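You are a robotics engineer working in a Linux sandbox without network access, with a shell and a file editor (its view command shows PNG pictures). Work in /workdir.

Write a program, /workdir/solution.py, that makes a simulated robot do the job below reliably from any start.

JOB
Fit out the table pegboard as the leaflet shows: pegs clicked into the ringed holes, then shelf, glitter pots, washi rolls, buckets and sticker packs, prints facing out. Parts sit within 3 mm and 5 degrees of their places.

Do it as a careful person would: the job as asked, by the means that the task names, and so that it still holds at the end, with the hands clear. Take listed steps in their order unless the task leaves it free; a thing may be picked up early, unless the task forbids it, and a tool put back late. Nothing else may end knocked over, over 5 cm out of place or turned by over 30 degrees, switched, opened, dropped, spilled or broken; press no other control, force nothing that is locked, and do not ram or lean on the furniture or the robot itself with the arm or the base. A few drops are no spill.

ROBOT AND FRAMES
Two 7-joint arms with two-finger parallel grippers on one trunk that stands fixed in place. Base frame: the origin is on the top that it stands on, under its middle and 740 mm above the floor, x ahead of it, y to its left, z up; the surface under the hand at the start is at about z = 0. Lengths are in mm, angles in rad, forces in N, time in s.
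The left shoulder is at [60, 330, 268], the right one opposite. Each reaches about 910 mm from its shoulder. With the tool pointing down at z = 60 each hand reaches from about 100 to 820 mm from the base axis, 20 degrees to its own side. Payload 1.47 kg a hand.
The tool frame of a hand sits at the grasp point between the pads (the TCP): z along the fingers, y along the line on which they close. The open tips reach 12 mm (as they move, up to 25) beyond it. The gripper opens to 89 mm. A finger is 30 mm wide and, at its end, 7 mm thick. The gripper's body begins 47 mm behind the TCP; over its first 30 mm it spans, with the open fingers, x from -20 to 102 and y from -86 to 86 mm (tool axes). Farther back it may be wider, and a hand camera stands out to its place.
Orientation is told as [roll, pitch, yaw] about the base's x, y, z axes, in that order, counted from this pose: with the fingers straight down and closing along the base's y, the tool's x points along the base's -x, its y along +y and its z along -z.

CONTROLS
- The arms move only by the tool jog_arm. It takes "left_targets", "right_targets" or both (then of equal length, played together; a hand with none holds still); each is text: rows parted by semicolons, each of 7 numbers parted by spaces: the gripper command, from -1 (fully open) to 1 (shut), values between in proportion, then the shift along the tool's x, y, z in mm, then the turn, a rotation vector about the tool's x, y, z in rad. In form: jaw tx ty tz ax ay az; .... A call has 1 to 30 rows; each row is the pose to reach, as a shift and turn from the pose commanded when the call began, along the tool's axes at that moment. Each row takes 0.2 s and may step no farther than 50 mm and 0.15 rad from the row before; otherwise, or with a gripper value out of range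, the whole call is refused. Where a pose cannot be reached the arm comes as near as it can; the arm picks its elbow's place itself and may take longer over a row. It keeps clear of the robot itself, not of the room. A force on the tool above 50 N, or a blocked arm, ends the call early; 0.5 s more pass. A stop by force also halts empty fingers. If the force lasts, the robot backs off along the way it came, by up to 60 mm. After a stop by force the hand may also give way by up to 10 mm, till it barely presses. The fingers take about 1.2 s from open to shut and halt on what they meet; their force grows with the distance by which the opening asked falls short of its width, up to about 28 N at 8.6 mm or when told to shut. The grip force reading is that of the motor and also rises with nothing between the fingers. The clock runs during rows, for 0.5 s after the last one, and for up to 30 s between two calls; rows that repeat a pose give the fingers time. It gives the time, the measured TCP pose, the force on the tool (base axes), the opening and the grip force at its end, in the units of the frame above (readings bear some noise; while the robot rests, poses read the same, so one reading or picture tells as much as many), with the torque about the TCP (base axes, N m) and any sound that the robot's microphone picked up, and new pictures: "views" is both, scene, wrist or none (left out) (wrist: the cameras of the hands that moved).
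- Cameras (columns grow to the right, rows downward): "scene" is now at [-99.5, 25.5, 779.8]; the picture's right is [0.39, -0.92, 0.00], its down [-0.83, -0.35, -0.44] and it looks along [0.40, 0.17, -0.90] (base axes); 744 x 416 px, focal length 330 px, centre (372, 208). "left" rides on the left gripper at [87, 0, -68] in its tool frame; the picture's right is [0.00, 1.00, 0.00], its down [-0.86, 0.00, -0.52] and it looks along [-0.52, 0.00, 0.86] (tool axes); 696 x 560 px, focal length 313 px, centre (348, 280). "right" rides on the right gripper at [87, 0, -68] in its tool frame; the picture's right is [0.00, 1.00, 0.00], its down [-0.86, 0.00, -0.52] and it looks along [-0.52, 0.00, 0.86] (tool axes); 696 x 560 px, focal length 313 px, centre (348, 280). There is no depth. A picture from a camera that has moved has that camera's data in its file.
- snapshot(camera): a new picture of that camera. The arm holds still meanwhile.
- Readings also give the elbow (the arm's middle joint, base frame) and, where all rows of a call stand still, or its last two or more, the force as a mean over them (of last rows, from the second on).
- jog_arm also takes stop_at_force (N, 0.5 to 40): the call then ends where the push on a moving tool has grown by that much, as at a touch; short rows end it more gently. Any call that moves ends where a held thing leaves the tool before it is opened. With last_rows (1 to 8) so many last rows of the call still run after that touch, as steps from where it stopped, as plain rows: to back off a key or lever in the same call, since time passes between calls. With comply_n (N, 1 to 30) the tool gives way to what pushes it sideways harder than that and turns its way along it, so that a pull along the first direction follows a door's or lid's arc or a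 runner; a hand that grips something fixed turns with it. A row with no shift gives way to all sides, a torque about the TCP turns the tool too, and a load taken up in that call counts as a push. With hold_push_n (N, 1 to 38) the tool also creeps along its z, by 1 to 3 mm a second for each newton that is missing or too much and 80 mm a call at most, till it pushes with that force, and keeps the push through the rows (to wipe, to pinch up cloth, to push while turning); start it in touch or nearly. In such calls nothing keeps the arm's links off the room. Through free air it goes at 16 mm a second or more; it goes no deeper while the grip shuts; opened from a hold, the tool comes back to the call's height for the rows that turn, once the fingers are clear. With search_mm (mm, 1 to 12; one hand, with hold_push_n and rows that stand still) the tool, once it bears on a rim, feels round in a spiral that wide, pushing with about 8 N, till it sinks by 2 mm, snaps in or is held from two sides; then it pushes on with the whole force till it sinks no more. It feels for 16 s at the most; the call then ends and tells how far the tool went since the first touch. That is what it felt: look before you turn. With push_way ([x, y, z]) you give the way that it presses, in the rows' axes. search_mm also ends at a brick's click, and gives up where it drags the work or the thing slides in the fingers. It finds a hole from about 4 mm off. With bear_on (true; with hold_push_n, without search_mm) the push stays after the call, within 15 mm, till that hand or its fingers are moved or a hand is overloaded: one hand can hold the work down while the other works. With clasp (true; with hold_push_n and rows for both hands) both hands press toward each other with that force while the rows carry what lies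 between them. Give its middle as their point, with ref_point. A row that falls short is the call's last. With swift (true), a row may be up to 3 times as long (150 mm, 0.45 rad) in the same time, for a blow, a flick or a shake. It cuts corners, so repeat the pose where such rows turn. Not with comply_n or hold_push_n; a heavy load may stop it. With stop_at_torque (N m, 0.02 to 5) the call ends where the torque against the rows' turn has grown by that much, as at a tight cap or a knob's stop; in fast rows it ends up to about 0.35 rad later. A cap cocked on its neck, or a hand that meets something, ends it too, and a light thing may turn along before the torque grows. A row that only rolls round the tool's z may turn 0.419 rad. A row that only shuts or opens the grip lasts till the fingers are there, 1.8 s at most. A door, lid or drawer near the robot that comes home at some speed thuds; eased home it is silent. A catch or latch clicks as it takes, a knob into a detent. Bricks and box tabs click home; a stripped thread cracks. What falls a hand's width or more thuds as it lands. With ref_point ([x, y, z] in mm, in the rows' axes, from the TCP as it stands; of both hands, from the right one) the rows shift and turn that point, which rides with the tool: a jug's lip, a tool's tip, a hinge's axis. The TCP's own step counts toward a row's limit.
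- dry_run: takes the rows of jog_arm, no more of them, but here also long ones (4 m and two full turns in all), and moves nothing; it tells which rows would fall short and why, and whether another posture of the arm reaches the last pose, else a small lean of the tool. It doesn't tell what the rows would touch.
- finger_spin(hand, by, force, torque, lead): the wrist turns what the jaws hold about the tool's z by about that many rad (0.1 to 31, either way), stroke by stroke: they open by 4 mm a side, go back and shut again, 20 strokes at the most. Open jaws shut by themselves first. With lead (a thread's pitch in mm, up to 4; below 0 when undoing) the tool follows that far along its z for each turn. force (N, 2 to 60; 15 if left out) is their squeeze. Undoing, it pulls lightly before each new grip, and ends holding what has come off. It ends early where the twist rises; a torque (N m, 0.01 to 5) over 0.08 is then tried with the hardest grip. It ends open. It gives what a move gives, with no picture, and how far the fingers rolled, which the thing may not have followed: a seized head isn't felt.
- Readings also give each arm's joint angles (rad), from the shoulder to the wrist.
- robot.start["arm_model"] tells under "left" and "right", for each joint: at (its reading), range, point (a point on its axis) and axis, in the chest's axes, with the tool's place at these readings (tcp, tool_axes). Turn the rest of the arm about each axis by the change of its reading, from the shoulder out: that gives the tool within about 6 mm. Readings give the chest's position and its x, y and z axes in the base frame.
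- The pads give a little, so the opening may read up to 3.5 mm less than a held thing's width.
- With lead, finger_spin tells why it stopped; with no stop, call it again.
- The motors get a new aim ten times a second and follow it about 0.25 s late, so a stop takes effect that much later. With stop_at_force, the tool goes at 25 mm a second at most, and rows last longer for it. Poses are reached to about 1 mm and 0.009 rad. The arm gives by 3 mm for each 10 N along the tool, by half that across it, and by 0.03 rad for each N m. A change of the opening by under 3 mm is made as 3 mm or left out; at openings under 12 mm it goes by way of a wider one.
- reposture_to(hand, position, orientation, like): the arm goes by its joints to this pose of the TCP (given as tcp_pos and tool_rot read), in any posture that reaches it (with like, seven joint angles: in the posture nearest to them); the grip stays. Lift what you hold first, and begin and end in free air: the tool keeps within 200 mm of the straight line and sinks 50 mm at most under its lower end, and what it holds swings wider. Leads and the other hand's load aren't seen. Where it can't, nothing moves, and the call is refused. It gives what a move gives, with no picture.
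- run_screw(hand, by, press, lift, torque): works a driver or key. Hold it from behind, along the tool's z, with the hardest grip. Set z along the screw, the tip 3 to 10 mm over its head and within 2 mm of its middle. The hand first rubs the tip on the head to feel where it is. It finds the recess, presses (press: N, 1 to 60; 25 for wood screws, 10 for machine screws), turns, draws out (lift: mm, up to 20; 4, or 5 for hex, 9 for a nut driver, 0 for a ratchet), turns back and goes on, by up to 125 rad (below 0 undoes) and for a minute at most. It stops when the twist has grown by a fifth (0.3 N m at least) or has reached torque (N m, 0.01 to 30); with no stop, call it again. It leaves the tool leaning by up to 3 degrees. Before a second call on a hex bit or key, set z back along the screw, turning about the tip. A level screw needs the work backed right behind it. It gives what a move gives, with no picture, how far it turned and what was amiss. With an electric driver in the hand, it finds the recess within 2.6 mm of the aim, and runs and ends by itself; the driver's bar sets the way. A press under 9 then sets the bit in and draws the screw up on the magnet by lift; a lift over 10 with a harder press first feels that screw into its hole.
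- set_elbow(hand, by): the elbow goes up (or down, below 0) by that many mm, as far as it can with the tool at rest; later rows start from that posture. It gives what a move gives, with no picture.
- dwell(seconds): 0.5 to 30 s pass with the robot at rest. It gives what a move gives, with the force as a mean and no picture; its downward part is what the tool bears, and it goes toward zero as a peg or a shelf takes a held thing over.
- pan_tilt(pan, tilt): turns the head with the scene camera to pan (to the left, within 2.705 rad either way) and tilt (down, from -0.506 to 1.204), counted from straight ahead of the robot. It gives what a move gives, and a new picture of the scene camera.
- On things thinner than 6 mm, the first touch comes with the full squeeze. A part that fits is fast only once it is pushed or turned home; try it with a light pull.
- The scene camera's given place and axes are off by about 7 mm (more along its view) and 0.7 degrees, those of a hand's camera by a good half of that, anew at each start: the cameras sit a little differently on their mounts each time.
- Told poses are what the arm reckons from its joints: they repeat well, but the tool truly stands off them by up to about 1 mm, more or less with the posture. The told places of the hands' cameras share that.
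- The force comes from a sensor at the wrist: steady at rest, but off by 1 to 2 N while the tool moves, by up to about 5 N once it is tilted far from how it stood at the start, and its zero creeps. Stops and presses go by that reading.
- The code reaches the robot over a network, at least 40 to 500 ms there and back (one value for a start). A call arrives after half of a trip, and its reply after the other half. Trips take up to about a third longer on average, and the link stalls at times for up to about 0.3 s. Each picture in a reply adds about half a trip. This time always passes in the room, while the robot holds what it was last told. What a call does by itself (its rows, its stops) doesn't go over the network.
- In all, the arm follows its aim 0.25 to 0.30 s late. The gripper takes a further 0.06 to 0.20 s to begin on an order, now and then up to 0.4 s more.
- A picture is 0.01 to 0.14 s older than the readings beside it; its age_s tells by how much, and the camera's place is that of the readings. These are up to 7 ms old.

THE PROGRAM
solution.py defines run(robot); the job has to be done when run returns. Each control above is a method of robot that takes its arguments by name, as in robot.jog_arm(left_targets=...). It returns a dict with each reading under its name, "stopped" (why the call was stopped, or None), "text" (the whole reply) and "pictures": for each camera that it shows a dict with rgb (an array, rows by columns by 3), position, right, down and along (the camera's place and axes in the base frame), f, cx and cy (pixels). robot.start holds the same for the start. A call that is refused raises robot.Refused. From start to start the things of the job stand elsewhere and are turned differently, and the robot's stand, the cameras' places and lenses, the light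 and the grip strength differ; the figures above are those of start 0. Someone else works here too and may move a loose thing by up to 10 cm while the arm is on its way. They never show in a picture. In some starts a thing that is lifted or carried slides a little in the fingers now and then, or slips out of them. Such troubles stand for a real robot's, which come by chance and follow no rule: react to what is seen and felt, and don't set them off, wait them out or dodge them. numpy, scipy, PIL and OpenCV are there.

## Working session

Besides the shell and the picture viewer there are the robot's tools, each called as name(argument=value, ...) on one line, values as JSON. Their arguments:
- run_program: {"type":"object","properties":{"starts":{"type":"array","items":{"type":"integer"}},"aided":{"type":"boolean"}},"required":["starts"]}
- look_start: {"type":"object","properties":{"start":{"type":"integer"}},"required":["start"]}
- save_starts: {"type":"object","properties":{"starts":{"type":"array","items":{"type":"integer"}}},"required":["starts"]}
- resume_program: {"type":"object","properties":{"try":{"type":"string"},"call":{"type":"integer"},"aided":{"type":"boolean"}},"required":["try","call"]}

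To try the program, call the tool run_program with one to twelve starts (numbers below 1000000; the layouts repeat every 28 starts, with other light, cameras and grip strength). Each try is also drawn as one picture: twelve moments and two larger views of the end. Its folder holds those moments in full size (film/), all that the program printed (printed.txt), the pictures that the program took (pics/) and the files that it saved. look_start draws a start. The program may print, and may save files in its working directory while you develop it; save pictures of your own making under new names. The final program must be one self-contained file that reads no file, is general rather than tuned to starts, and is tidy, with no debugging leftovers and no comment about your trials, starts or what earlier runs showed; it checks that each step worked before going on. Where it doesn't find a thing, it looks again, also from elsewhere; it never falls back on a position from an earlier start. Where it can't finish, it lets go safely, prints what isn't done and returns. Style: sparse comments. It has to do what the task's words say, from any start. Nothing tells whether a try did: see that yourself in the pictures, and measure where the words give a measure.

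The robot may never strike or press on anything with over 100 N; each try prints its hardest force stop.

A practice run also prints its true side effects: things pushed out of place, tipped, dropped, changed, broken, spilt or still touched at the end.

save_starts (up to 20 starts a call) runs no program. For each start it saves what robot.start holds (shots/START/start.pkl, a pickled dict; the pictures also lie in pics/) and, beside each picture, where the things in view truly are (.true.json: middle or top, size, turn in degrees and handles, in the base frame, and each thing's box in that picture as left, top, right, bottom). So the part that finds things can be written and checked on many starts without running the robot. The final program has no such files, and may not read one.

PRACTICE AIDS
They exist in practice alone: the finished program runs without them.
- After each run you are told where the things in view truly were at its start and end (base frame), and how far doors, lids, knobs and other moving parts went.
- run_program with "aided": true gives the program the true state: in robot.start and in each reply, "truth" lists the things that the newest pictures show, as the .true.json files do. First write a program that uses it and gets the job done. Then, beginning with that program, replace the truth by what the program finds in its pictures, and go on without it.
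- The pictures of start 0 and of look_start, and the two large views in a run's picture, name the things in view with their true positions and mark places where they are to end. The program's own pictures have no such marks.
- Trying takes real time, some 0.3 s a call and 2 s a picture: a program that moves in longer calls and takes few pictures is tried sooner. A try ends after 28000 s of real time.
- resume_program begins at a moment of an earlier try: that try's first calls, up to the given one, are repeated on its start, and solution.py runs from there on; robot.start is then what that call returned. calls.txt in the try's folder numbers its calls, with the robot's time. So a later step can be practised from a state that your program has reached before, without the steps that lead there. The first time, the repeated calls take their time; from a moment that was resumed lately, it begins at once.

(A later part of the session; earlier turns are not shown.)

```bash
cd /workdir && ls runs | tail -15
```

```text
032_start258
032_start259
032_start260
032_start261
032_start262
033_start263
033_start264
033_start265
033_start266
033_start267
033_start268
033_start269
033_start270
033_start271
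033_start272
```

```bash
cd /workdir && for d in runs/033_start*; do echo == $d; grep -h 'FINAL\|orient' $d/log.txt | cut -c1-200; done
```

```text
== runs/033_start263
#13 reposture_to {'hand': 'right', 'position': [467.5157157065137, 150.53990002094807, 357.03049465532024], 'orientation': [0.2097135369114429, 0.6809532412987851, -2.991627539328058], 'like': [0.8348
#25 reposture_to {'hand': 'right', 'position': [171.99254865963266, -733.408633681036, 456.7151035650472], 'orientation': [0.033634226797670586, -0.024472709064319087, -2.242004273254321], 'like': [-1
#32 reposture_to {'hand': 'left', 'position': [479.9784857810272, 317.76825267674394, 371.44247531874976], 'orientation': [0.2717168504815791, -0.5536530790184835, -0.12818067439342307], 'like': [0.82
#47 reposture_to {'hand': 'left', 'position': [257.83812532493, 581.2027761438064, 226.33066080236472], 'orientation': [0.4361072066240754, 0.24836518436138832, 2.6975438810836105], 'like': [0.4930268
#49 reposture_to {'hand': 'left', 'position': [323.16051675685196, 606.417580423812, 183.53011718537363], 'orientation': [0.5045566668197075, -0.3090226536439262, -2.4693668234037944], 'like': [0.7823
#59 reposture_to {'hand': 'left', 'position': [428.9123828221808, 483.32772737049936, 206.6676433102282], 'orientation': [1.1923633995072673, -0.6384738645981302, -2.340468366135312], 'like': [0.88835
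#61 reposture_to {'hand': 'left', 'position': [470.7317200275956, 443.7484327801509, 238.67475252926238], 'orientation': [1.723323558366399, -0.21357381416134302, -2.198681225551475], 'like': [0.85110
#69 reposture_to {'hand': 'right', 'position': [404.98628907455935, 220.4223844855916, 421.04661124229034], 'orientation': [0.58117329244325, 0.7252561007473557, -1.2254622637876587], 'like': [0.74703
#82 reposture_to {'hand': 'left', 'position': [434.46517297659386, 498.6720674653286, 158.8577025287468], 'orientation': [0.4979528397287383, -0.8049343961879395, -2.0608995258095195], 'like': [1.2286
#92 reposture_to {'hand': 'left', 'position': [426.89559549192415, 608.2113523691687, 195.3691758264692], 'orientation': [0.20354298661957637, 0.48641607245352025, -1.7663431741492488], 'like': [0.574
#93 reposture_to {'hand': 'left', 'position': [430.11980427804804, 620.4257565533193, 194.7058077973814], 'orientation': [0.29001195663995816, 0.5383495491252899, -1.7487409020571976], 'like': [0.5602
#95 reposture_to {'hand': 'left', 'position': [431.24899829224216, 625.4110448197792, 192.46464189250742], 'orientation': [0.3753842546138557, 0.5733772884095765, -1.7417943465336672], 'like': [0.5458
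#97 reposture_to {'hand': 'left', 'position': [472.65224366105303, 360.05450141231904, 227.7867718555481], 'orientation': [0.7775055187798492, 0.7348248008458129, -2.377618118092429], 'like': [0.75792
#108 reposture_to {'hand': 'left', 'position': [263.61159865163455, 487.0142133713852, 90.88831964399617], 'orientation': [0.06958938229745404, 0.0020059234960556616, -2.6874903525623797], 'like': [0.
#122 reposture_to {'hand': 'left', 'position': [239.52386037359747, 681.7282146603872, 125.65151003248732], 'orientation': [-0.6320989124303271, -0.24139217332590546, 2.7490825922719813], 'like': [0.7
#124 reposture_to {'hand': 'left', 'position': [427.11759693230425, 652.1147776921941, 137.81037858561362], 'orientation': [-0.8134202250155929, -0.37927807488670573, 2.2982811650056503], 'like': [0.7
#126 reposture_to {'hand': 'left', 'position': [447.7566477715048, 617.3614506923516, 149.24001873126284], 'orientation': [-1.0658619443089352, -1.0155123621642057, 2.5750367214632846], 'like': [0.453
#141 reposture_to {'hand': 'left', 'position': [395.561153984568, 567.4692018707744, 424.5694317169988], 'orientation': [-0.025315564599252327, -0.02942883001203045, 1.7477037724132591], 'like': [-0.4
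#167 reposture_to {'hand': 'right', 'position': [171.99254865963266, -733.408633681036, 456.7151035650472], 'orientation': [0.03460868308501941, -0.023073804955224375, -2.282991988161408], 'like': [-1
#205 reposture_to {'hand': 'left', 'position': [558.1020737532731, 636.516448660603, 77.92539640359803], 'orientation': [-0.4189173561660827, -0.11481912780138348, 0.9008269594707391], 'like': [-0.088
#211 reposture_to {'hand': 'left', 'position': [502.37099397625576, 618.3189385007748, 60.31365768028317], 'orientation': [0.3670546442486653, 0.30418157558048753, 3.104004903923454], 'like': [-0.0650
>>>   orient gold pot {31: 0.8, 32: 1.1, 33: 1.0} axis [0.64 0.76 0.  ] flipped False est-true [-0.2 -0.2 -0. ] yaw -42 tilt 90
!! reposture_to was refused: it found no way there; nothing moved {'hand': 'left', 'position': [262.6519313465511, 11.182393794011134, 91.84578967748575], 'orientation': [-0.21271004924351722, -0.0450
#232 reposture_to {'hand': 'left', 'position': [209.4168336226268, -67.06121049340867, 69.22868862639095], 'orientation': [-0.2711606557783819, -0.07843628694057969, 1.4536714555737245], 'like': [0.39
#234 reposture_to {'hand': 'left', 'position': [247.62135982679058, -5.519783038340627, 73.03070314002298], 'orientation': [-0.20790590978236512, -0.05567488475544513, 1.5354000500239495], 'like': [-0
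#240 reposture_to {'hand': 'right', 'position': [-40.26006179119793, -134.36218668296317, 200.0571801402153], 'orientation': [-1.2005296914411583, 0.7938352012685561, 2.1901994654504278], 'like': [-1.
#251 reposture_to {'hand': 'left', 'position': [239.7400518184688, 25.332552499613286, 97.01314064604304], 'orientation': [-0.38457407583325065, -0.11622838450287332, 1.8982172069428893], 'like': [-0.
>>>   orient gold pot {38: 1.6, 39: 0.5, 40: 0.1} axis [ 0.01 -1.   -0.  ] flipped False est-true [0.1 0.3 0. ] yaw -180 tilt 90
#276 reposture_to {'hand': 'left', 'position': [253.92945345884144, 20.957492483265824, 103.27022279520673], 'orientation': [0.27141623546871374, -0.4285577012418351, 1.291147580629769], 'like': [0.11
#279 reposture_to {'hand': 'left', 'position': [470.1853436298077, 437.7954115953719, 364.8532709229262], 'orientation': [-0.0005790536091372367, 1.0896166213169645, 2.6119079180341593], 'like': [-0.0
#332 reposture_to {'hand': 'right', 'position': [498.8480041193915, 232.95223870069185, 371.3324324272922], 'orientation': [0.8982299296094011, 0.8165517767969521, -0.7234843891561088], 'like': [1.221
#341 reposture_to {'hand': 'right', 'position': [171.99254865963266, -733.408633681036, 456.7151035650472], 'orientation': [0.033634226797670586, -0.024472709064319087, -2.242004273254321], 'like': [-
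#373 reposture_to {'hand': 'left', 'position': [361.527611535741, 109.19256781881005, 120.30738477351113], 'orientation': [0.9507483251723423, 0.26497991958913336, -1.823728863384802], 'like': [-0.352
#378 reposture_to {'hand': 'left', 'position': [413.54512633366295, 291.14007459914103, 79.00984061990914], 'orientation': [-0.5344612486980436, -0.17976101857308624, 0.5435132280735286], 'like': [-1.
#380 reposture_to {'hand': 'left', 'position': [435.20540922677606, 273.5370679243206, 84.27905704265325], 'orientation': [-0.5479794216384235, -0.16066977507203872, 0.6563384557245098], 'like': [-1.4
#381 reposture_to {'hand': 'left', 'position': [454.3049210048899, 253.79913617935634, 90.90831504153746], 'orientation': [-0.5659195783643965, -0.13539533095827383, 0.7699904280601363], 'like': [-1.3
#382 reposture_to {'hand': 'left', 'position': [470.5018313792613, 232.18305431948588, 98.6899849442054], 'orientation': [-0.5858170769071515, -0.10253717987279698, 0.8833633597195732], 'like': [-1.34
#384 reposture_to {'hand': 'left', 'position': [450.63693640652656, 260.39137250663987, 62.417054459217184], 'orientation': [-0.058586663570461495, 0.21046860613693918, -2.787111703912524], 'like': [-
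#386 reposture_to {'hand': 'left', 'position': [369.06213783373454, 265.7775452616602, 48.62856315325695], 'orientation': [-0.20920042081525825, 0.13526229062236728, -1.9408531088646752], 'like': [-1.
>>>   orient pink pot {59: -0.7, 60: -0.4, 61: -0.2, 62: -1.2} axis [-0.69 -0.72  0.  ] flipped True est-true [ 0.7 -0.2 -0. ] yaw 137 tilt 90
#392 reposture_to {'hand': 'left', 'position': [331.4854305272361, 246.1990774645726, 93.54194577135348], 'orientation': [-0.24007455379512777, 0.5469751590405045, -1.020685800726493], 'like': [-1.511
#408 reposture_to {'hand': 'left', 'position': [275.799225117148, 9.294100808413134, 102.33339079956056], 'orientation': [1.0278939264221508e-06, -4.126530014580965e-06, 7.929355801536397e-07], 'like'
#413 reposture_to {'hand': 'right', 'position': [-225.8770910919672, -265.6861647549541, 203.6485742122141], 'orientation': [-0.7745926983359894, 0.5402249233086032, 2.698949834746485], 'like': [-1.18
#423 reposture_to {'hand': 'left', 'position': [239.65919098701764, 30.62010293272195, 84.19386789105624], 'orientation': [-0.4131335746090633, -0.1199513996420376, 1.9393861550767122], 'like': [-0.35
>>>   orient pink pot {67: 1.1, 68: 1.2} axis [ 0.01 -1.    0.  ] flipped False est-true [0.9 0.5 0. ] yaw 180 tilt 90
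#445 reposture_to {'hand': 'left', 'position': [419.1216870327007, 3.485399968107444, 246.0492331639686], 'orientation': [-0.6775413775378023, 0.09904923787457665, 2.5318764226175903], 'like': [0.0383
!! reposture_to was refused: it found no way there; nothing moved {'hand': 'right', 'position': [571.3803271155275, 84.80161514177055, 425.0227793564987], 'orientation': [0.6865517724909211, -0.455526
#453 reposture_to {'hand': 'right', 'position': [569.9182083083174, 87.8810529022453, 420.7220389108358], 'orientation': [0.6847289182300658, -0.45135940847296707, 0.04918956391550561], 'like': [0.027
#454 reposture_to {'hand': 'right', 'position': [549.7722688650958, 113.777548527867, 408.9600855012686], 'orientation': [0.6494382061302775, -0.44996508661842016, 0.14771758675544572], 'like': [-0.01
#456 reposture_to {'hand': 'right', 'position': [528.6502331561484, 137.05821104527192, 401.7811743044759], 'orientation': [0.6234381575403339, -0.4520552120454906, 0.24082821169493906], 'like': [-0.0
#457 reposture_to {'hand': 'right', 'position': [507.03006900843553, 157.69087257727685, 399.49332513839016], 'orientation': [0.6055928775676563, -0.4594877932644976, 0.32833932698286405], 'like': [-0
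#459 reposture_to {'hand': 'right', 'position': [485.37784355229064, 175.5945281884384, 402.28889132801316], 'orientation': [0.5945615064617598, -0.47375744129815156, 0.4100490746386934], 'like': [-0.
#461 reposture_to {'hand': 'right', 'position': [512.3872726115641, 161.18642827723392, 350.838139603452], 'orientation': [0.6931323610744566, -0.4518537909581537, 0.2461429227176783], 'like': [-0.338
#463 reposture_to {'hand': 'right', 'position': [481.5901405183191, 162.51999466087418, 373.45117899962315], 'orientation': [0.9114361914960135, -0.5641153548045443, 0.1861202028544836], 'like': [-0.5
#504 reposture_to {'hand': 'left', 'position': [457.29454461894625, 367.80249891769284, 428.0536793568102], 'orientation': [-0.47601138114530506, -0.18142775899209607, 1.263222884542342], 'like': [-0.
#509 reposture_to {'hand': 'left', 'position': [449.7644580732267, 228.99830833761223, 234.9631063820044], 'orientation': [-0.14367938207682207, 0.44780899645597305, -2.468444955884758], 'like': [0.19
#531 reposture_to {'hand': 'left', 'position': [364.46618736344124, 679.1151828854951, 275.4777169931449], 'orientation': [0.9152899694142528, 0.035228958036693125, -0.4647963854003486], 'like': [-1.5
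#533 reposture_to {'hand': 'left', 'position': [351.67316361752125, 700.5203954326228, 292.96691514411873], 'orientation': [0.9674763178495085, 0.05597099780107784, -0.4517875007151297], 'like': [-1.5
#535 reposture_to {'hand': 'left', 'position': [337.61621968851256, 719.8618041097292, 310.3405720118436], 'orientation': [1.015367116163648, 0.08052446547066561, -0.43871616720716017], 'like': [-1.61
#536 reposture_to {'hand': 'left', 'position': [322.52034868691834, 737.1235549740716, 327.40781928312083], 'orientation': [1.0587091725837676, 0.10863111395911074, -0.42537399217724536], 'like': [-1.
#538 reposture_to {'hand': 'left', 'position': [306.59618720437976, 752.3264413798768, 343.98930309261993], 'orientation': [1.0972808432403791, 0.13999194413042604, -0.4116203799213753], 'like': [-1.7
#540 reposture_to {'hand': 'left', 'position': [290.0345265433861, 765.5227984815342, 359.91953011124696], 'orientation': [1.1308901125515955, 0.17427599007268313, -0.39738186502387796], 'like': [-1.7
#542 reposture_to {'hand': 'left', 'position': [273.503867822479, 783.9834289342308, 389.5408084936528], 'orientation': [1.1701705494860954, 0.27876309095935015, -0.44133502703262584], 'like': [-1.893
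#544 reposture_to {'hand': 'left', 'position': [268.30568308239214, 790.5717019078039, 403.13649994968284], 'orientation': [1.0561661817244952, 0.4742066717974174, -0.6378923984896597], 'like': [-2.03
#546 reposture_to {'hand': 'left', 'position': [218.25800210732447, 773.5287403597936, 362.55849620179185], 'orientation': [0.594886747861698, 0.5872303145001392, -0.9345565489317113], 'like': [-2.233
#548 reposture_to {'hand': 'left', 'position': [381.2184807109296, 561.5710231308292, 205.15846175923735], 'orientation': [0.2085823086215428, 0.09524291523120909, -1.5961688011899646], 'like': [-1.70
#553 reposture_to {'hand': 'left', 'position': [377.5146787265616, 436.08201731662166, 98.53223030915521], 'orientation': [-0.6983141082005988, 0.14338888633040514, -2.6159416015613193], 'like': [-1.5
#555 reposture_to {'hand': 'left', 'position': [414.5681637869105, 412.49159746468587, 103.90430600063809], 'orientation': [-0.8629650839719254, 0.14448913475556702, -2.9597359498195086], 'like': [-1.
#557 reposture_to {'hand': 'left', 'position': [461.45098395879216, 350.08439757164075, 101.11075930807053], 'orientation': [-1.0247658209590773, 0.07284971243583249, 2.8598284641837557], 'like': [-1.
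#559 reposture_to {'hand': 'left', 'position': [508.88894052572084, 294.07133322321374, 83.47449277637139], 'orientation': [-0.8912054174709724, -0.09280785173503614, 2.1888690300143288], 'like': [-1.
#561 reposture_to {'hand': 'left', 'position': [488.4573998232023, 331.395439157511, 70.41095428443614], 'orientation': [-0.6713385700197592, -0.27786282805417195, 1.8519556416304817], 'like': [-1.665
#563 reposture_to {'hand': 'left', 'position': [350.6964486900787, 446.49900995855637, 96.79802623437328], 'orientation': [0.01156607375597618, -0.5026293704856586, 1.505693352203769], 'like': [-1.867
>>>   orient blue pot {83: -0.5, 84: -0.6, 85: 0.0, 86: -1.3} axis [-0.55 -0.83  0.  ] flipped True est-true [ 0.5 -0.3 -0. ] yaw 147 tilt 90
#568 reposture_to {'hand': 'left', 'position': [346.3564562990644, 434.72298790696163, 129.85715364131394], 'orientation': [0.38069196401204125, -0.3404422186480667, 0.49547317847978894], 'like': [-1.
#570 reposture_to {'hand': 'left', 'position': [340.8167404816135, 424.2713875863302, 123.68040821403426], 'orientation': [0.504162406937495, -0.028624241571697073, -0.27636672563307796], 'like': [-1.
#572 reposture_to {'hand': 'left', 'position': [333.6412592259621, 413.47059740195675, 114.66503247031628], 'orientation': [0.4109734066758103, 0.2974617815068834, -1.0380888869981932], 'like': [-1.42
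#574 reposture_to {'hand': 'left', 'position': [326.0655040916951, 403.997245626045, 106.81872098418063], 'orientation': [0.15971951822525554, 0.4711659292557111, -1.769053170844364], 'like': [-1.3137
< truncated lines 79-790 >
...', 'position': [434.560722307452, 329.6605678329698, 350.9986720209796], 'orientation': [-0.0019061075569495197, -0.5374656279066299, 0.000827123556907242], 'like': [0.8
#32 reposture_to {'hand': 'left', 'position': [440.8646250484101, 456.5990017762243, 290.0419861073187], 'orientation': [-0.9460270304806732, 0.4829890753646313, 0.9150645006759625], 'like': [0.689767
#37 reposture_to {'hand': 'left', 'position': [287.17522134219115, 673.4199930477795, 262.91032616274475], 'orientation': [-0.03726999388287244, 0.32761898656545996, 2.393267965418185], 'like': [0.352
#46 reposture_to {'hand': 'left', 'position': [173.8360782176291, 718.1488124098819, 322.17314218925947], 'orientation': [0.2086064692456735, -0.08404572953958689, 2.8806157794853746], 'like': [0.0266
#73 reposture_to {'hand': 'left', 'position': [419.6271788900609, 454.62069154517087, 238.17309453985132], 'orientation': [1.8909296643162814, -0.42162969201082134, -2.251313084589107], 'like': [0.229
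#83 reposture_to {'hand': 'left', 'position': [218.0822343989794, 622.3421618619153, 119.80722063046602], 'orientation': [0.1834618754944901, -0.3594918272412291, -2.029790859366628], 'like': [0.32626
#98 reposture_to {'hand': 'left', 'position': [169.43050918184036, 597.2036179265262, 159.4574601578626], 'orientation': [-0.1275327255040697, -0.7542348572386414, -2.312115133396362], 'like': [0.2749
#100 reposture_to {'hand': 'left', 'position': [180.2777173420984, 581.0082305572568, 154.49628292042664], 'orientation': [-0.12645025282424793, -0.7533650936318642, -2.381413462993198], 'like': [0.33
#102 reposture_to {'hand': 'left', 'position': [279.4627665692571, 392.6471968374747, 110.21561612154653], 'orientation': [-0.08549579254732387, -0.3494386356181094, -3.0676556816118916], 'like': [0.9
#114 reposture_to {'hand': 'right', 'position': [360.80234070256915, 168.32798587278864, 200.626108288448], 'orientation': [0.7658862046337067, 0.1713629231131375, -0.43073375326487096], 'like': [-0.1
#132 reposture_to {'hand': 'left', 'position': [328.46601783277185, 335.1692685539599, 204.935133530384], 'orientation': [0.47952229933134516, 0.13345886487158154, 1.3230291933416574], 'like': [1.2537
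#134 reposture_to {'hand': 'left', 'position': [327.6597313295024, 333.728490812461, 234.22799525298794], 'orientation': [0.13203807418439995, 0.4592603377252882, 0.2840030940537593], 'like': [1.23332
#149 reposture_to {'hand': 'left', 'position': [240.7202524262061, 695.4243592042834, 406.3124571172088], 'orientation': [0.028530410178847276, -0.02669237475176267, -3.1237055668315072], 'like': [-0.
#155 reposture_to {'hand': 'right', 'position': [233.5932195004949, 260.44553723714887, 239.62385302255035], 'orientation': [-0.16156725156849538, -0.5086677536698998, -2.866378439061979], 'like': [0.
#157 reposture_to {'hand': 'right', 'position': [280.7334772829316, 331.6695529982229, 108.63469060838872], 'orientation': [1.5034062766483558e-05, -8.423074146302056e-05, 3.029199685745642], 'like': 
#172 reposture_to {'hand': 'right', 'position': [286.0807515028921, 237.4404752008081, 189.36272259299943], 'orientation': [0.10505062606407956, -0.020357768250925945, -1.9116262963751502], 'like': [0
#177 reposture_to {'hand': 'left', 'position': [396.5991244237885, 125.85784216127541, 236.28635899213916], 'orientation': [1.7936672149337212, -0.10524902275692183, -2.8860970799470516], 'like': [-1.
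#190 reposture_to {'hand': 'left', 'position': [372.3220930119622, 220.42913299817394, 296.6478554094575], 'orientation': [1.2869905365501788, 0.19935020707493756, -2.3887892680055485], 'like': [-2.18
#192 reposture_to {'hand': 'left', 'position': [419.36307389119213, 484.4350534867323, 292.4649587268045], 'orientation': [1.5441921781968424, 0.03961498066225766, -1.7338511408520976], 'like': [-2.58
#199 reposture_to {'hand': 'right', 'position': [375.66330127387556, 424.2097840061999, 347.4003764186305], 'orientation': [-0.016484833188059156, 0.9642130830765887, -2.0494974629086364], 'like': [1.
#218 reposture_to {'hand': 'left', 'position': [408.5988088094698, 646.1244730285047, 266.66056996149695], 'orientation': [1.6707994848362533, 0.42610455089892696, -1.4220950292959504], 'like': [-2.67
#232 reposture_to {'hand': 'left', 'position': [390.85617502840444, 646.8339822184173, 234.09413791316527], 'orientation': [0.11662204671368359, 0.326059665654439, 2.3371336522669512], 'like': [-2.041
#249 reposture_to {'hand': 'right', 'position': [171.99254865963266, -733.408633681036, 456.7151035650472], 'orientation': [0.03808582358883705, 0.01671987012419507, 2.998911094509956], 'like': [-1.3,
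#251 reposture_to {'hand': 'left', 'position': [453.41552575686944, 461.2888740255717, 419.71434578888324], 'orientation': [-0.43303856895423687, -0.11263352890488654, 2.3774056121582734], 'like': [-1
#257 reposture_to {'hand': 'left', 'position': [408.31178253885065, 522.6948094230897, 429.57997384515534], 'orientation': [0.47475278213256833, -0.18184020572470128, -1.2621057100387179], 'like': [-1
#271 reposture_to {'hand': 'left', 'position': [390.69380016253945, 233.88572260519993, 151.93365812086066], 'orientation': [-0.47414475526303523, -0.1845807002887241, 2.3038763396599236], 'like': [-0
#277 reposture_to {'hand': 'left', 'position': [403.2127661921583, 318.90266282719455, 86.757004463349], 'orientation': [0.005362248334926267, -0.01380700269502455, 2.3870331698392606], 'like': [-1.26
>>>   orient gold pot {43: -1.0, 44: -1.4} axis [ 0.  0. -1.] flipped True est-true [ 0.4 -0.3  0. ] yaw -41 tilt 180
#286 reposture_to {'hand': 'left', 'position': [404.2733317198486, 354.36834020750297, 102.86645149201914], 'orientation': [0.25620721414557857, 0.792737505393514, 2.154238189643838], 'like': [-2.1552
#301 reposture_to {'hand': 'left', 'position': [377.18858882345614, 368.10191721486297, 85.4678662045869], 'orientation': [0.11936409520998714, 0.7197943492593191, 1.9420248305008894], 'like': [-1.817
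#304 reposture_to {'hand': 'left', 'position': [375.37918687536006, 11.922726999571125, 183.83104408958587], 'orientation': [1.4301450580636579, -0.2105841043337635, -2.953608202841808], 'like': [-1.2
#321 reposture_to {'hand': 'left', 'position': [209.99114896230063, -96.82185218924002, 248.6982944591979], 'orientation': [1.1774686028808552, -1.453665415916119, -2.98391992143179], 'like': [-0.9192
#323 reposture_to {'hand': 'left', 'position': [112.41527372015466, 53.60778138950596, 135.4625390393102], 'orientation': [0.13913059928212834, -0.6407015461023455, 2.3178081036665636], 'like': [-0.45
#329 reposture_to {'hand': 'left', 'position': [159.88394918557148, 107.66922861950452, 96.39748464490981], 'orientation': [-0.5792015803665389, -0.36714457542570367, 2.644547922514116], 'like': [0.01
#331 reposture_to {'hand': 'left', 'position': [206.52055762491415, 59.619091473028234, 96.25048955754107], 'orientation': [-0.006961691938012882, -0.27564050145387786, -2.606687044406611], 'like': [-
>>>   orient gold pot {49: 1.4, 50: 1.4} axis [ 0.01 -1.    0.  ] flipped False est-true [-0.   0.7 -0. ] yaw -180 tilt 90
#337 reposture_to {'hand': 'left', 'position': [210.76085565541715, 31.829592429426015, 113.04923238767879], 'orientation': [-0.017372426868801916, -0.48783944342296715, 1.7754621560359016], 'like': [
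#375 reposture_to {'hand': 'left', 'position': [320.92466815756524, 584.5495762777756, 201.03340684405836], 'orientation': [-0.20145448853775316, 0.47755517863055585, 1.5654110680928246], 'like': [0.3
#404 reposture_to {'hand': 'left', 'position': [230.03156456298643, 680.6554389926604, 186.96534278041318], 'orientation': [0.6716106075353216, 0.7444615996916593, -2.508222112417923], 'like': [-0.055
#409 reposture_to {'hand': 'left', 'position': [59.786132084580544, 896.446491364743, 211.53748537690836], 'orientation': [-0.703687749716664, 0.309823806100622, 3.0070539762434967], 'like': [0.056966
#411 reposture_to {'hand': 'left', 'position': [133.8779309594812, 891.4842685514691, 303.8938075946508], 'orientation': [-1.2502509385226621, -0.2756775589009193, 2.3776781983472524], 'like': [0.2306
#445 reposture_to {'hand': 'left', 'position': [171.99254865963266, 733.408633681036, 456.7151035650472], 'orientation': [0.03906229349992163, 0.014289504064703085, -0.6213135229478585], 'like': [-1.3
#475 reposture_to {'hand': 'left', 'position': [447.64348959659014, 453.65902119199217, 429.447794155794], 'orientation': [-0.47206591014015675, -0.046773476376901435, 2.497876995841714], 'like': [-0.
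>>>   orient blue pot {80: 0.7, 81: 0.5, 82: 1.2} axis [-0.68 -0.74  0.  ] flipped False est-true [ 0.   0.7 -0. ] yaw -42 tilt 90
#504 reposture_to {'hand': 'left', 'position': [-156.3770860372925, 644.4427777600754, 124.67758119866832], 'orientation': [0.7334364907346909, 0.12144059831564724, -0.012682777184203797], 'like': [-1
#545 reposture_to {'hand': 'left', 'position': [426.05759552472546, 425.8084016613841, 402.97505847272225], 'orientation': [-0.6546097748487858, 0.21230140854401514, 2.884105468313774], 'like': [-0.41
#565 reposture_to {'hand': 'left', 'position': [584.3232878067467, 517.839147688042, 722.5243739701494], 'orientation': [-0.33862871112279325, 1.4012713236848993, 2.818616043590076], 'like': [0.226820
#567 reposture_to {'hand': 'left', 'position': [488.7866914152814, -12.189206784513061, 241.27636449124222], 'orientation': [-0.2985591525668716, 0.010477536013580924, 1.760888192217517], 'like': [-0.
#572 reposture_to {'hand': 'left', 'position': [454.75206504761, -9.50087312508198, 327.2529177405186], 'orientation': [-0.2956244888494167, 0.048320291354623235, 1.975704109413107], 'like': [-0.41065
#619 reposture_to {'hand': 'left', 'position': [448.96150888545077, -68.81624152142487, 205.8919434441999], 'orientation': [-0.38266271035419464, 0.6123338199540216, -3.076714659974492], 'like': [0.81
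#624 reposture_to {'hand': 'left', 'position': [428.2682246322481, 694.0768552912238, 178.43838259378208], 'orientation': [-0.6746828663493154, -0.3624501442438057, 0.27876919065356714], 'like': [-0.9
>>> FINAL gold pot True est-true [-0.4 -0.1  0.4] yaw -49 tilt 1
>>> FINAL pink pot False nopose
>>> FINAL blue pot True est-true [ 0.  -0.4 -0. ] yaw -3 tilt 1
== runs/033_start272
#2 reposture_to {'hand': 'left', 'position': [171.99254865963266, 733.408633681036, 456.7151035650472], 'orientation': [-0.033634226797670363, -0.024472709064319087, 2.242004273254321], 'like': [-1.3,
#13 reposture_to {'hand': 'right', 'position': [420.59770280992524, -467.56563243743585, 264.015550823643], 'orientation': [-0.008007103482191247, 0.30021143889358526, -0.8370239089306496], 'like': [1
#21 reposture_to {'hand': 'right', 'position': [185.0828870339844, -602.9969145506298, 403.062899539222], 'orientation': [-0.039255615795250165, 0.06085542756405271, -1.706164014875224], 'like': [-0.5
#25 reposture_to {'hand': 'left', 'position': [579.5451153115515, 30.001065823987943, 399.5462248337416], 'orientation': [0.15331776845333067, 0.622816313305238, -1.9876148819433412], 'like': [1.04085
#44 reposture_to {'hand': 'left', 'position': [235.65716202870536, 96.43568000603483, 265.7618498318643], 'orientation': [0.03605790257974702, 0.3432146663180726, 0.2526364980847115], 'like': [0.74676
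#83 reposture_to {'hand': 'left', 'position': [171.99254865963266, 733.408633681036, 456.7151035650472], 'orientation': [0.040458407426131986, -0.009649710575891035, -0.03678788769695195], 'like': [-1
>>>   orient gold pot {31: 2.2} axis [0. 0. 1.] flipped False est-true [-2.3 -0.1  0. ] yaw 170 tilt 0
#195 reposture_to {'hand': 'left', 'position': [463.66794623677134, 154.42897498712415, 385.227909412603], 'orientation': [-1.0260382402335786, -0.6199754645967845, 0.13486566328332572], 'like': [0.18
#252 reposture_to {'hand': 'right', 'position': [389.0332440373265, 6.096379361071875, 176.41783884086843], 'orientation': [0.4417169084593049, 0.19314835444132994, -2.196429704432153], 'like': [0.024
#257 reposture_to {'hand': 'right', 'position': [409.08416288605105, 21.244020138074433, 174.8045107721052], 'orientation': [-0.48838979823237294, 0.000890777735230941, 1.6681995298199164], 'like': [-
#262 reposture_to {'hand': 'right', 'position': [420.56247877684734, 17.903615850226572, 157.6589360332588], 'orientation': [-0.42111185488774017, -0.2493363894133116, 1.5402443102595649], 'like': [-0
#264 reposture_to {'hand': 'right', 'position': [407.34074881451045, 22.704549695912874, 207.01110751533437], 'orientation': [-0.8399577682648091, 0.8454384020430683, 2.728762363353115], 'like': [-0.8
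#266 reposture_to {'hand': 'right', 'position': [385.8372741090154, 68.65125293387686, 210.49176436695254], 'orientation': [-0.7939245568868043, 0.8228493324943305, 2.9971156786001583], 'like': [-1.21
#268 reposture_to {'hand': 'right', 'position': [381.6930799805396, 83.88040432960969, 230.93639652824987], 'orientation': [-0.8366763414937066, 0.8229989540513651, 3.029184576021427], 'like': [-1.336
#270 reposture_to {'hand': 'right', 'position': [364.29528376185317, 15.63272190651847, 145.30084726377316], 'orientation': [-0.7928673778547456, -0.09840898841627288, 2.505707906172811], 'like': [-0.
>>>   orient pink pot {48: -2.2, 49: -0.5, 50: -1.2} axis [0.21 0.98 0.  ] flipped True est-true [-2.6  0.2 -0. ] yaw 167 tilt 90
#300 reposture_to {'hand': 'left', 'position': [363.5285527969402, 433.27602585989075, 171.19079485532237], 'orientation': [0.8791847957940939, -0.7357108728563153, 1.2684853209683336], 'like': [-0.94
#309 reposture_to {'hand': 'left', 'position': [353.4943970016571, 523.0399097098448, 230.29241047907038], 'orientation': [0.5454040488232069, 0.5023846728466776, 1.2862034323926843], 'like': [-1.1817
>>>   orient pink pot {54: 0.6, 55: 2.1} axis [ 0.71 -0.71 -0.  ] flipped False est-true [-2.4 -0.1  0. ] yaw 45 tilt 90
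>>>   orient blue pot {70: 2.1} axis [ 0. -0.  1.] flipped False est-true [ 0.3  0.9 -0. ] yaw -79 tilt 0
#411 reposture_to {'hand': 'left', 'position': [513.4913440897398, -89.06482202257928, 335.7869182595084], 'orientation': [0.0010689701687929265, 0.3837524977000206, -3.1379420170886116], 'like': [-0.
#450 reposture_to {'hand': 'right', 'position': [443.22052100977976, -28.707701901305114, 260.0588897592399], 'orientation': [1.4893769860459993, -0.017943428800313965, -1.9126625789303215], 'like': [
#455 reposture_to {'hand': 'left', 'position': [555.1562706544008, 210.6217670624591, 466.53502616417904], 'orientation': [0.3020893336480911, 0.08177633191429812, -1.5547231989860326], 'like': [-1.34
#466 reposture_to {'hand': 'right', 'position': [468.29748065869114, -482.76521438243327, 430.46383441008334], 'orientation': [-0.06513313235738727, -0.46001160049429957, 0.7637944221291876], 'like': 
>>> FINAL gold pot True est-true [-1.   1.4 -0.9] yaw -133 tilt 2
>>> FINAL pink pot True est-true [-0.8  1.7 -0.8] yaw 163 tilt 2
>>> FINAL blue pot True est-true [-0.2  0.1 -0.5] yaw 13 tilt 2
```

```bash
cd /workdir && for d in runs/033_start*; do echo == $d; grep -h '^>>> FINAL' $d/log.txt | cut -c1-100; done; echo; grep -h '^>>>   orient' runs/033_start*/log.txt | sed 's/.*axis/axis/' | cut -c1-100 | awk '{print}' | wc -l; grep -h 'force\|leant' runs/033_start267/log.txt | grep -v '^#[0-9]* jog_arm.*stop_at_force' | cut -c1-250 | head
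```

```text
== runs/033_start263
>>> FINAL gold pot True est-true [ 0.5 -0.9 -0.8] yaw -153 tilt 2
>>> FINAL pink pot True est-true [ 2.3 -0.9  0.2] yaw -34 tilt 2
>>> FINAL blue pot True est-true [ 1.7 -0.7  0.2] yaw -41 tilt 2
== runs/033_start264
>>> FINAL gold pot True est-true [-1.6 -0.6 -0.3] yaw 3 tilt 2
>>> FINAL pink pot True est-true [ 0.5 -1.  -0.4] yaw 125 tilt 2
>>> FINAL blue pot False nopose
== runs/033_start265
>>> FINAL gold pot True est-true [-1.2  0.4  0.8] yaw 41 tilt 2
>>> FINAL pink pot True est-true [-1.9  0.7  0.9] yaw -4 tilt 2
>>> FINAL blue pot True est-true [-1.3  1.4  1. ] yaw -20 tilt 2
== runs/033_start266
== runs/033_start267
>>> FINAL gold pot True est-true [ 0.2  0.3 -0.1] yaw -129 tilt 2
>>> FINAL pink pot True est-true [-1.5  0.9 -0.2] yaw 179 tilt 2
>>> FINAL blue pot True est-true [-1.2  1.7  0.6] yaw -7 tilt 2
== runs/033_start268
>>> FINAL gold pot True est-true [ 0.4 -0.2 -0.7] yaw -152 tilt 2
>>> FINAL pink pot True est-true [ 0.7 -0.8 -0.7] yaw 27 tilt 2
>>> FINAL blue pot True est-true [0.4 0.4 0.3] yaw 108 tilt 2
== runs/033_start269
>>> FINAL gold pot True est-true [ 0.1  0.1 -0.4] yaw 48 tilt 2
>>> FINAL pink pot True est-true [ 0.2 -0.1 -0.5] yaw 95 tilt 2
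>>> FINAL blue pot True est-true [-0.1  0.9 -0.6] yaw -139 tilt 2
== runs/033_start270
>>> FINAL gold pot True est-true [-1.6 -0.2 -0.1] yaw 18 tilt 2
>>> FINAL pink pot True est-true [-2.3  0.4  0.1] yaw -79 tilt 2
>>> FINAL blue pot True est-true [-2.1  0.4  0.2] yaw -108 tilt 2
== runs/033_start271
>>> FINAL gold pot True est-true [-0.4 -0.1  0.4] yaw -49 tilt 1
>>> FINAL pink pot False nopose
>>> FINAL blue pot True est-true [ 0.  -0.4 -0. ] yaw -3 tilt 1
== runs/033_start272
>>> FINAL gold pot True est-true [-1.   1.4 -0.9] yaw -133 tilt 2
>>> FINAL pink pot True est-true [-0.8  1.7 -0.8] yaw 163 tilt 2
>>> FINAL blue pot True est-true [-0.2  0.1 -0.5] yaw 13 tilt 2

62
>>>   feel stopped #409 stopped in row 2 (left hand): the force on the tool changed by as much [-0.4  0.4  3.6] [0.  0.9 1.4]
#411 jog_arm {'left_targets': 5} t=975.6 ['stops so far: 1, the hardest at 51 N', 'stopped in row 5 (right hand): the force on the tool passed its limit at 51 N (the readings are from after the stop) (hand on the other arm); the commanded pose is now
>>>   feel stopped #501 stopped in row 2 (left hand): the force on the tool changed by as much [-0.2  0.5  4.2] [0.5 0.6 2. ]
>>>   feel stopped #623 stopped in row 2 (left hand): the force on the tool changed by as much [0.  0.3 4. ] [-0.3  1.   1.8]
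```

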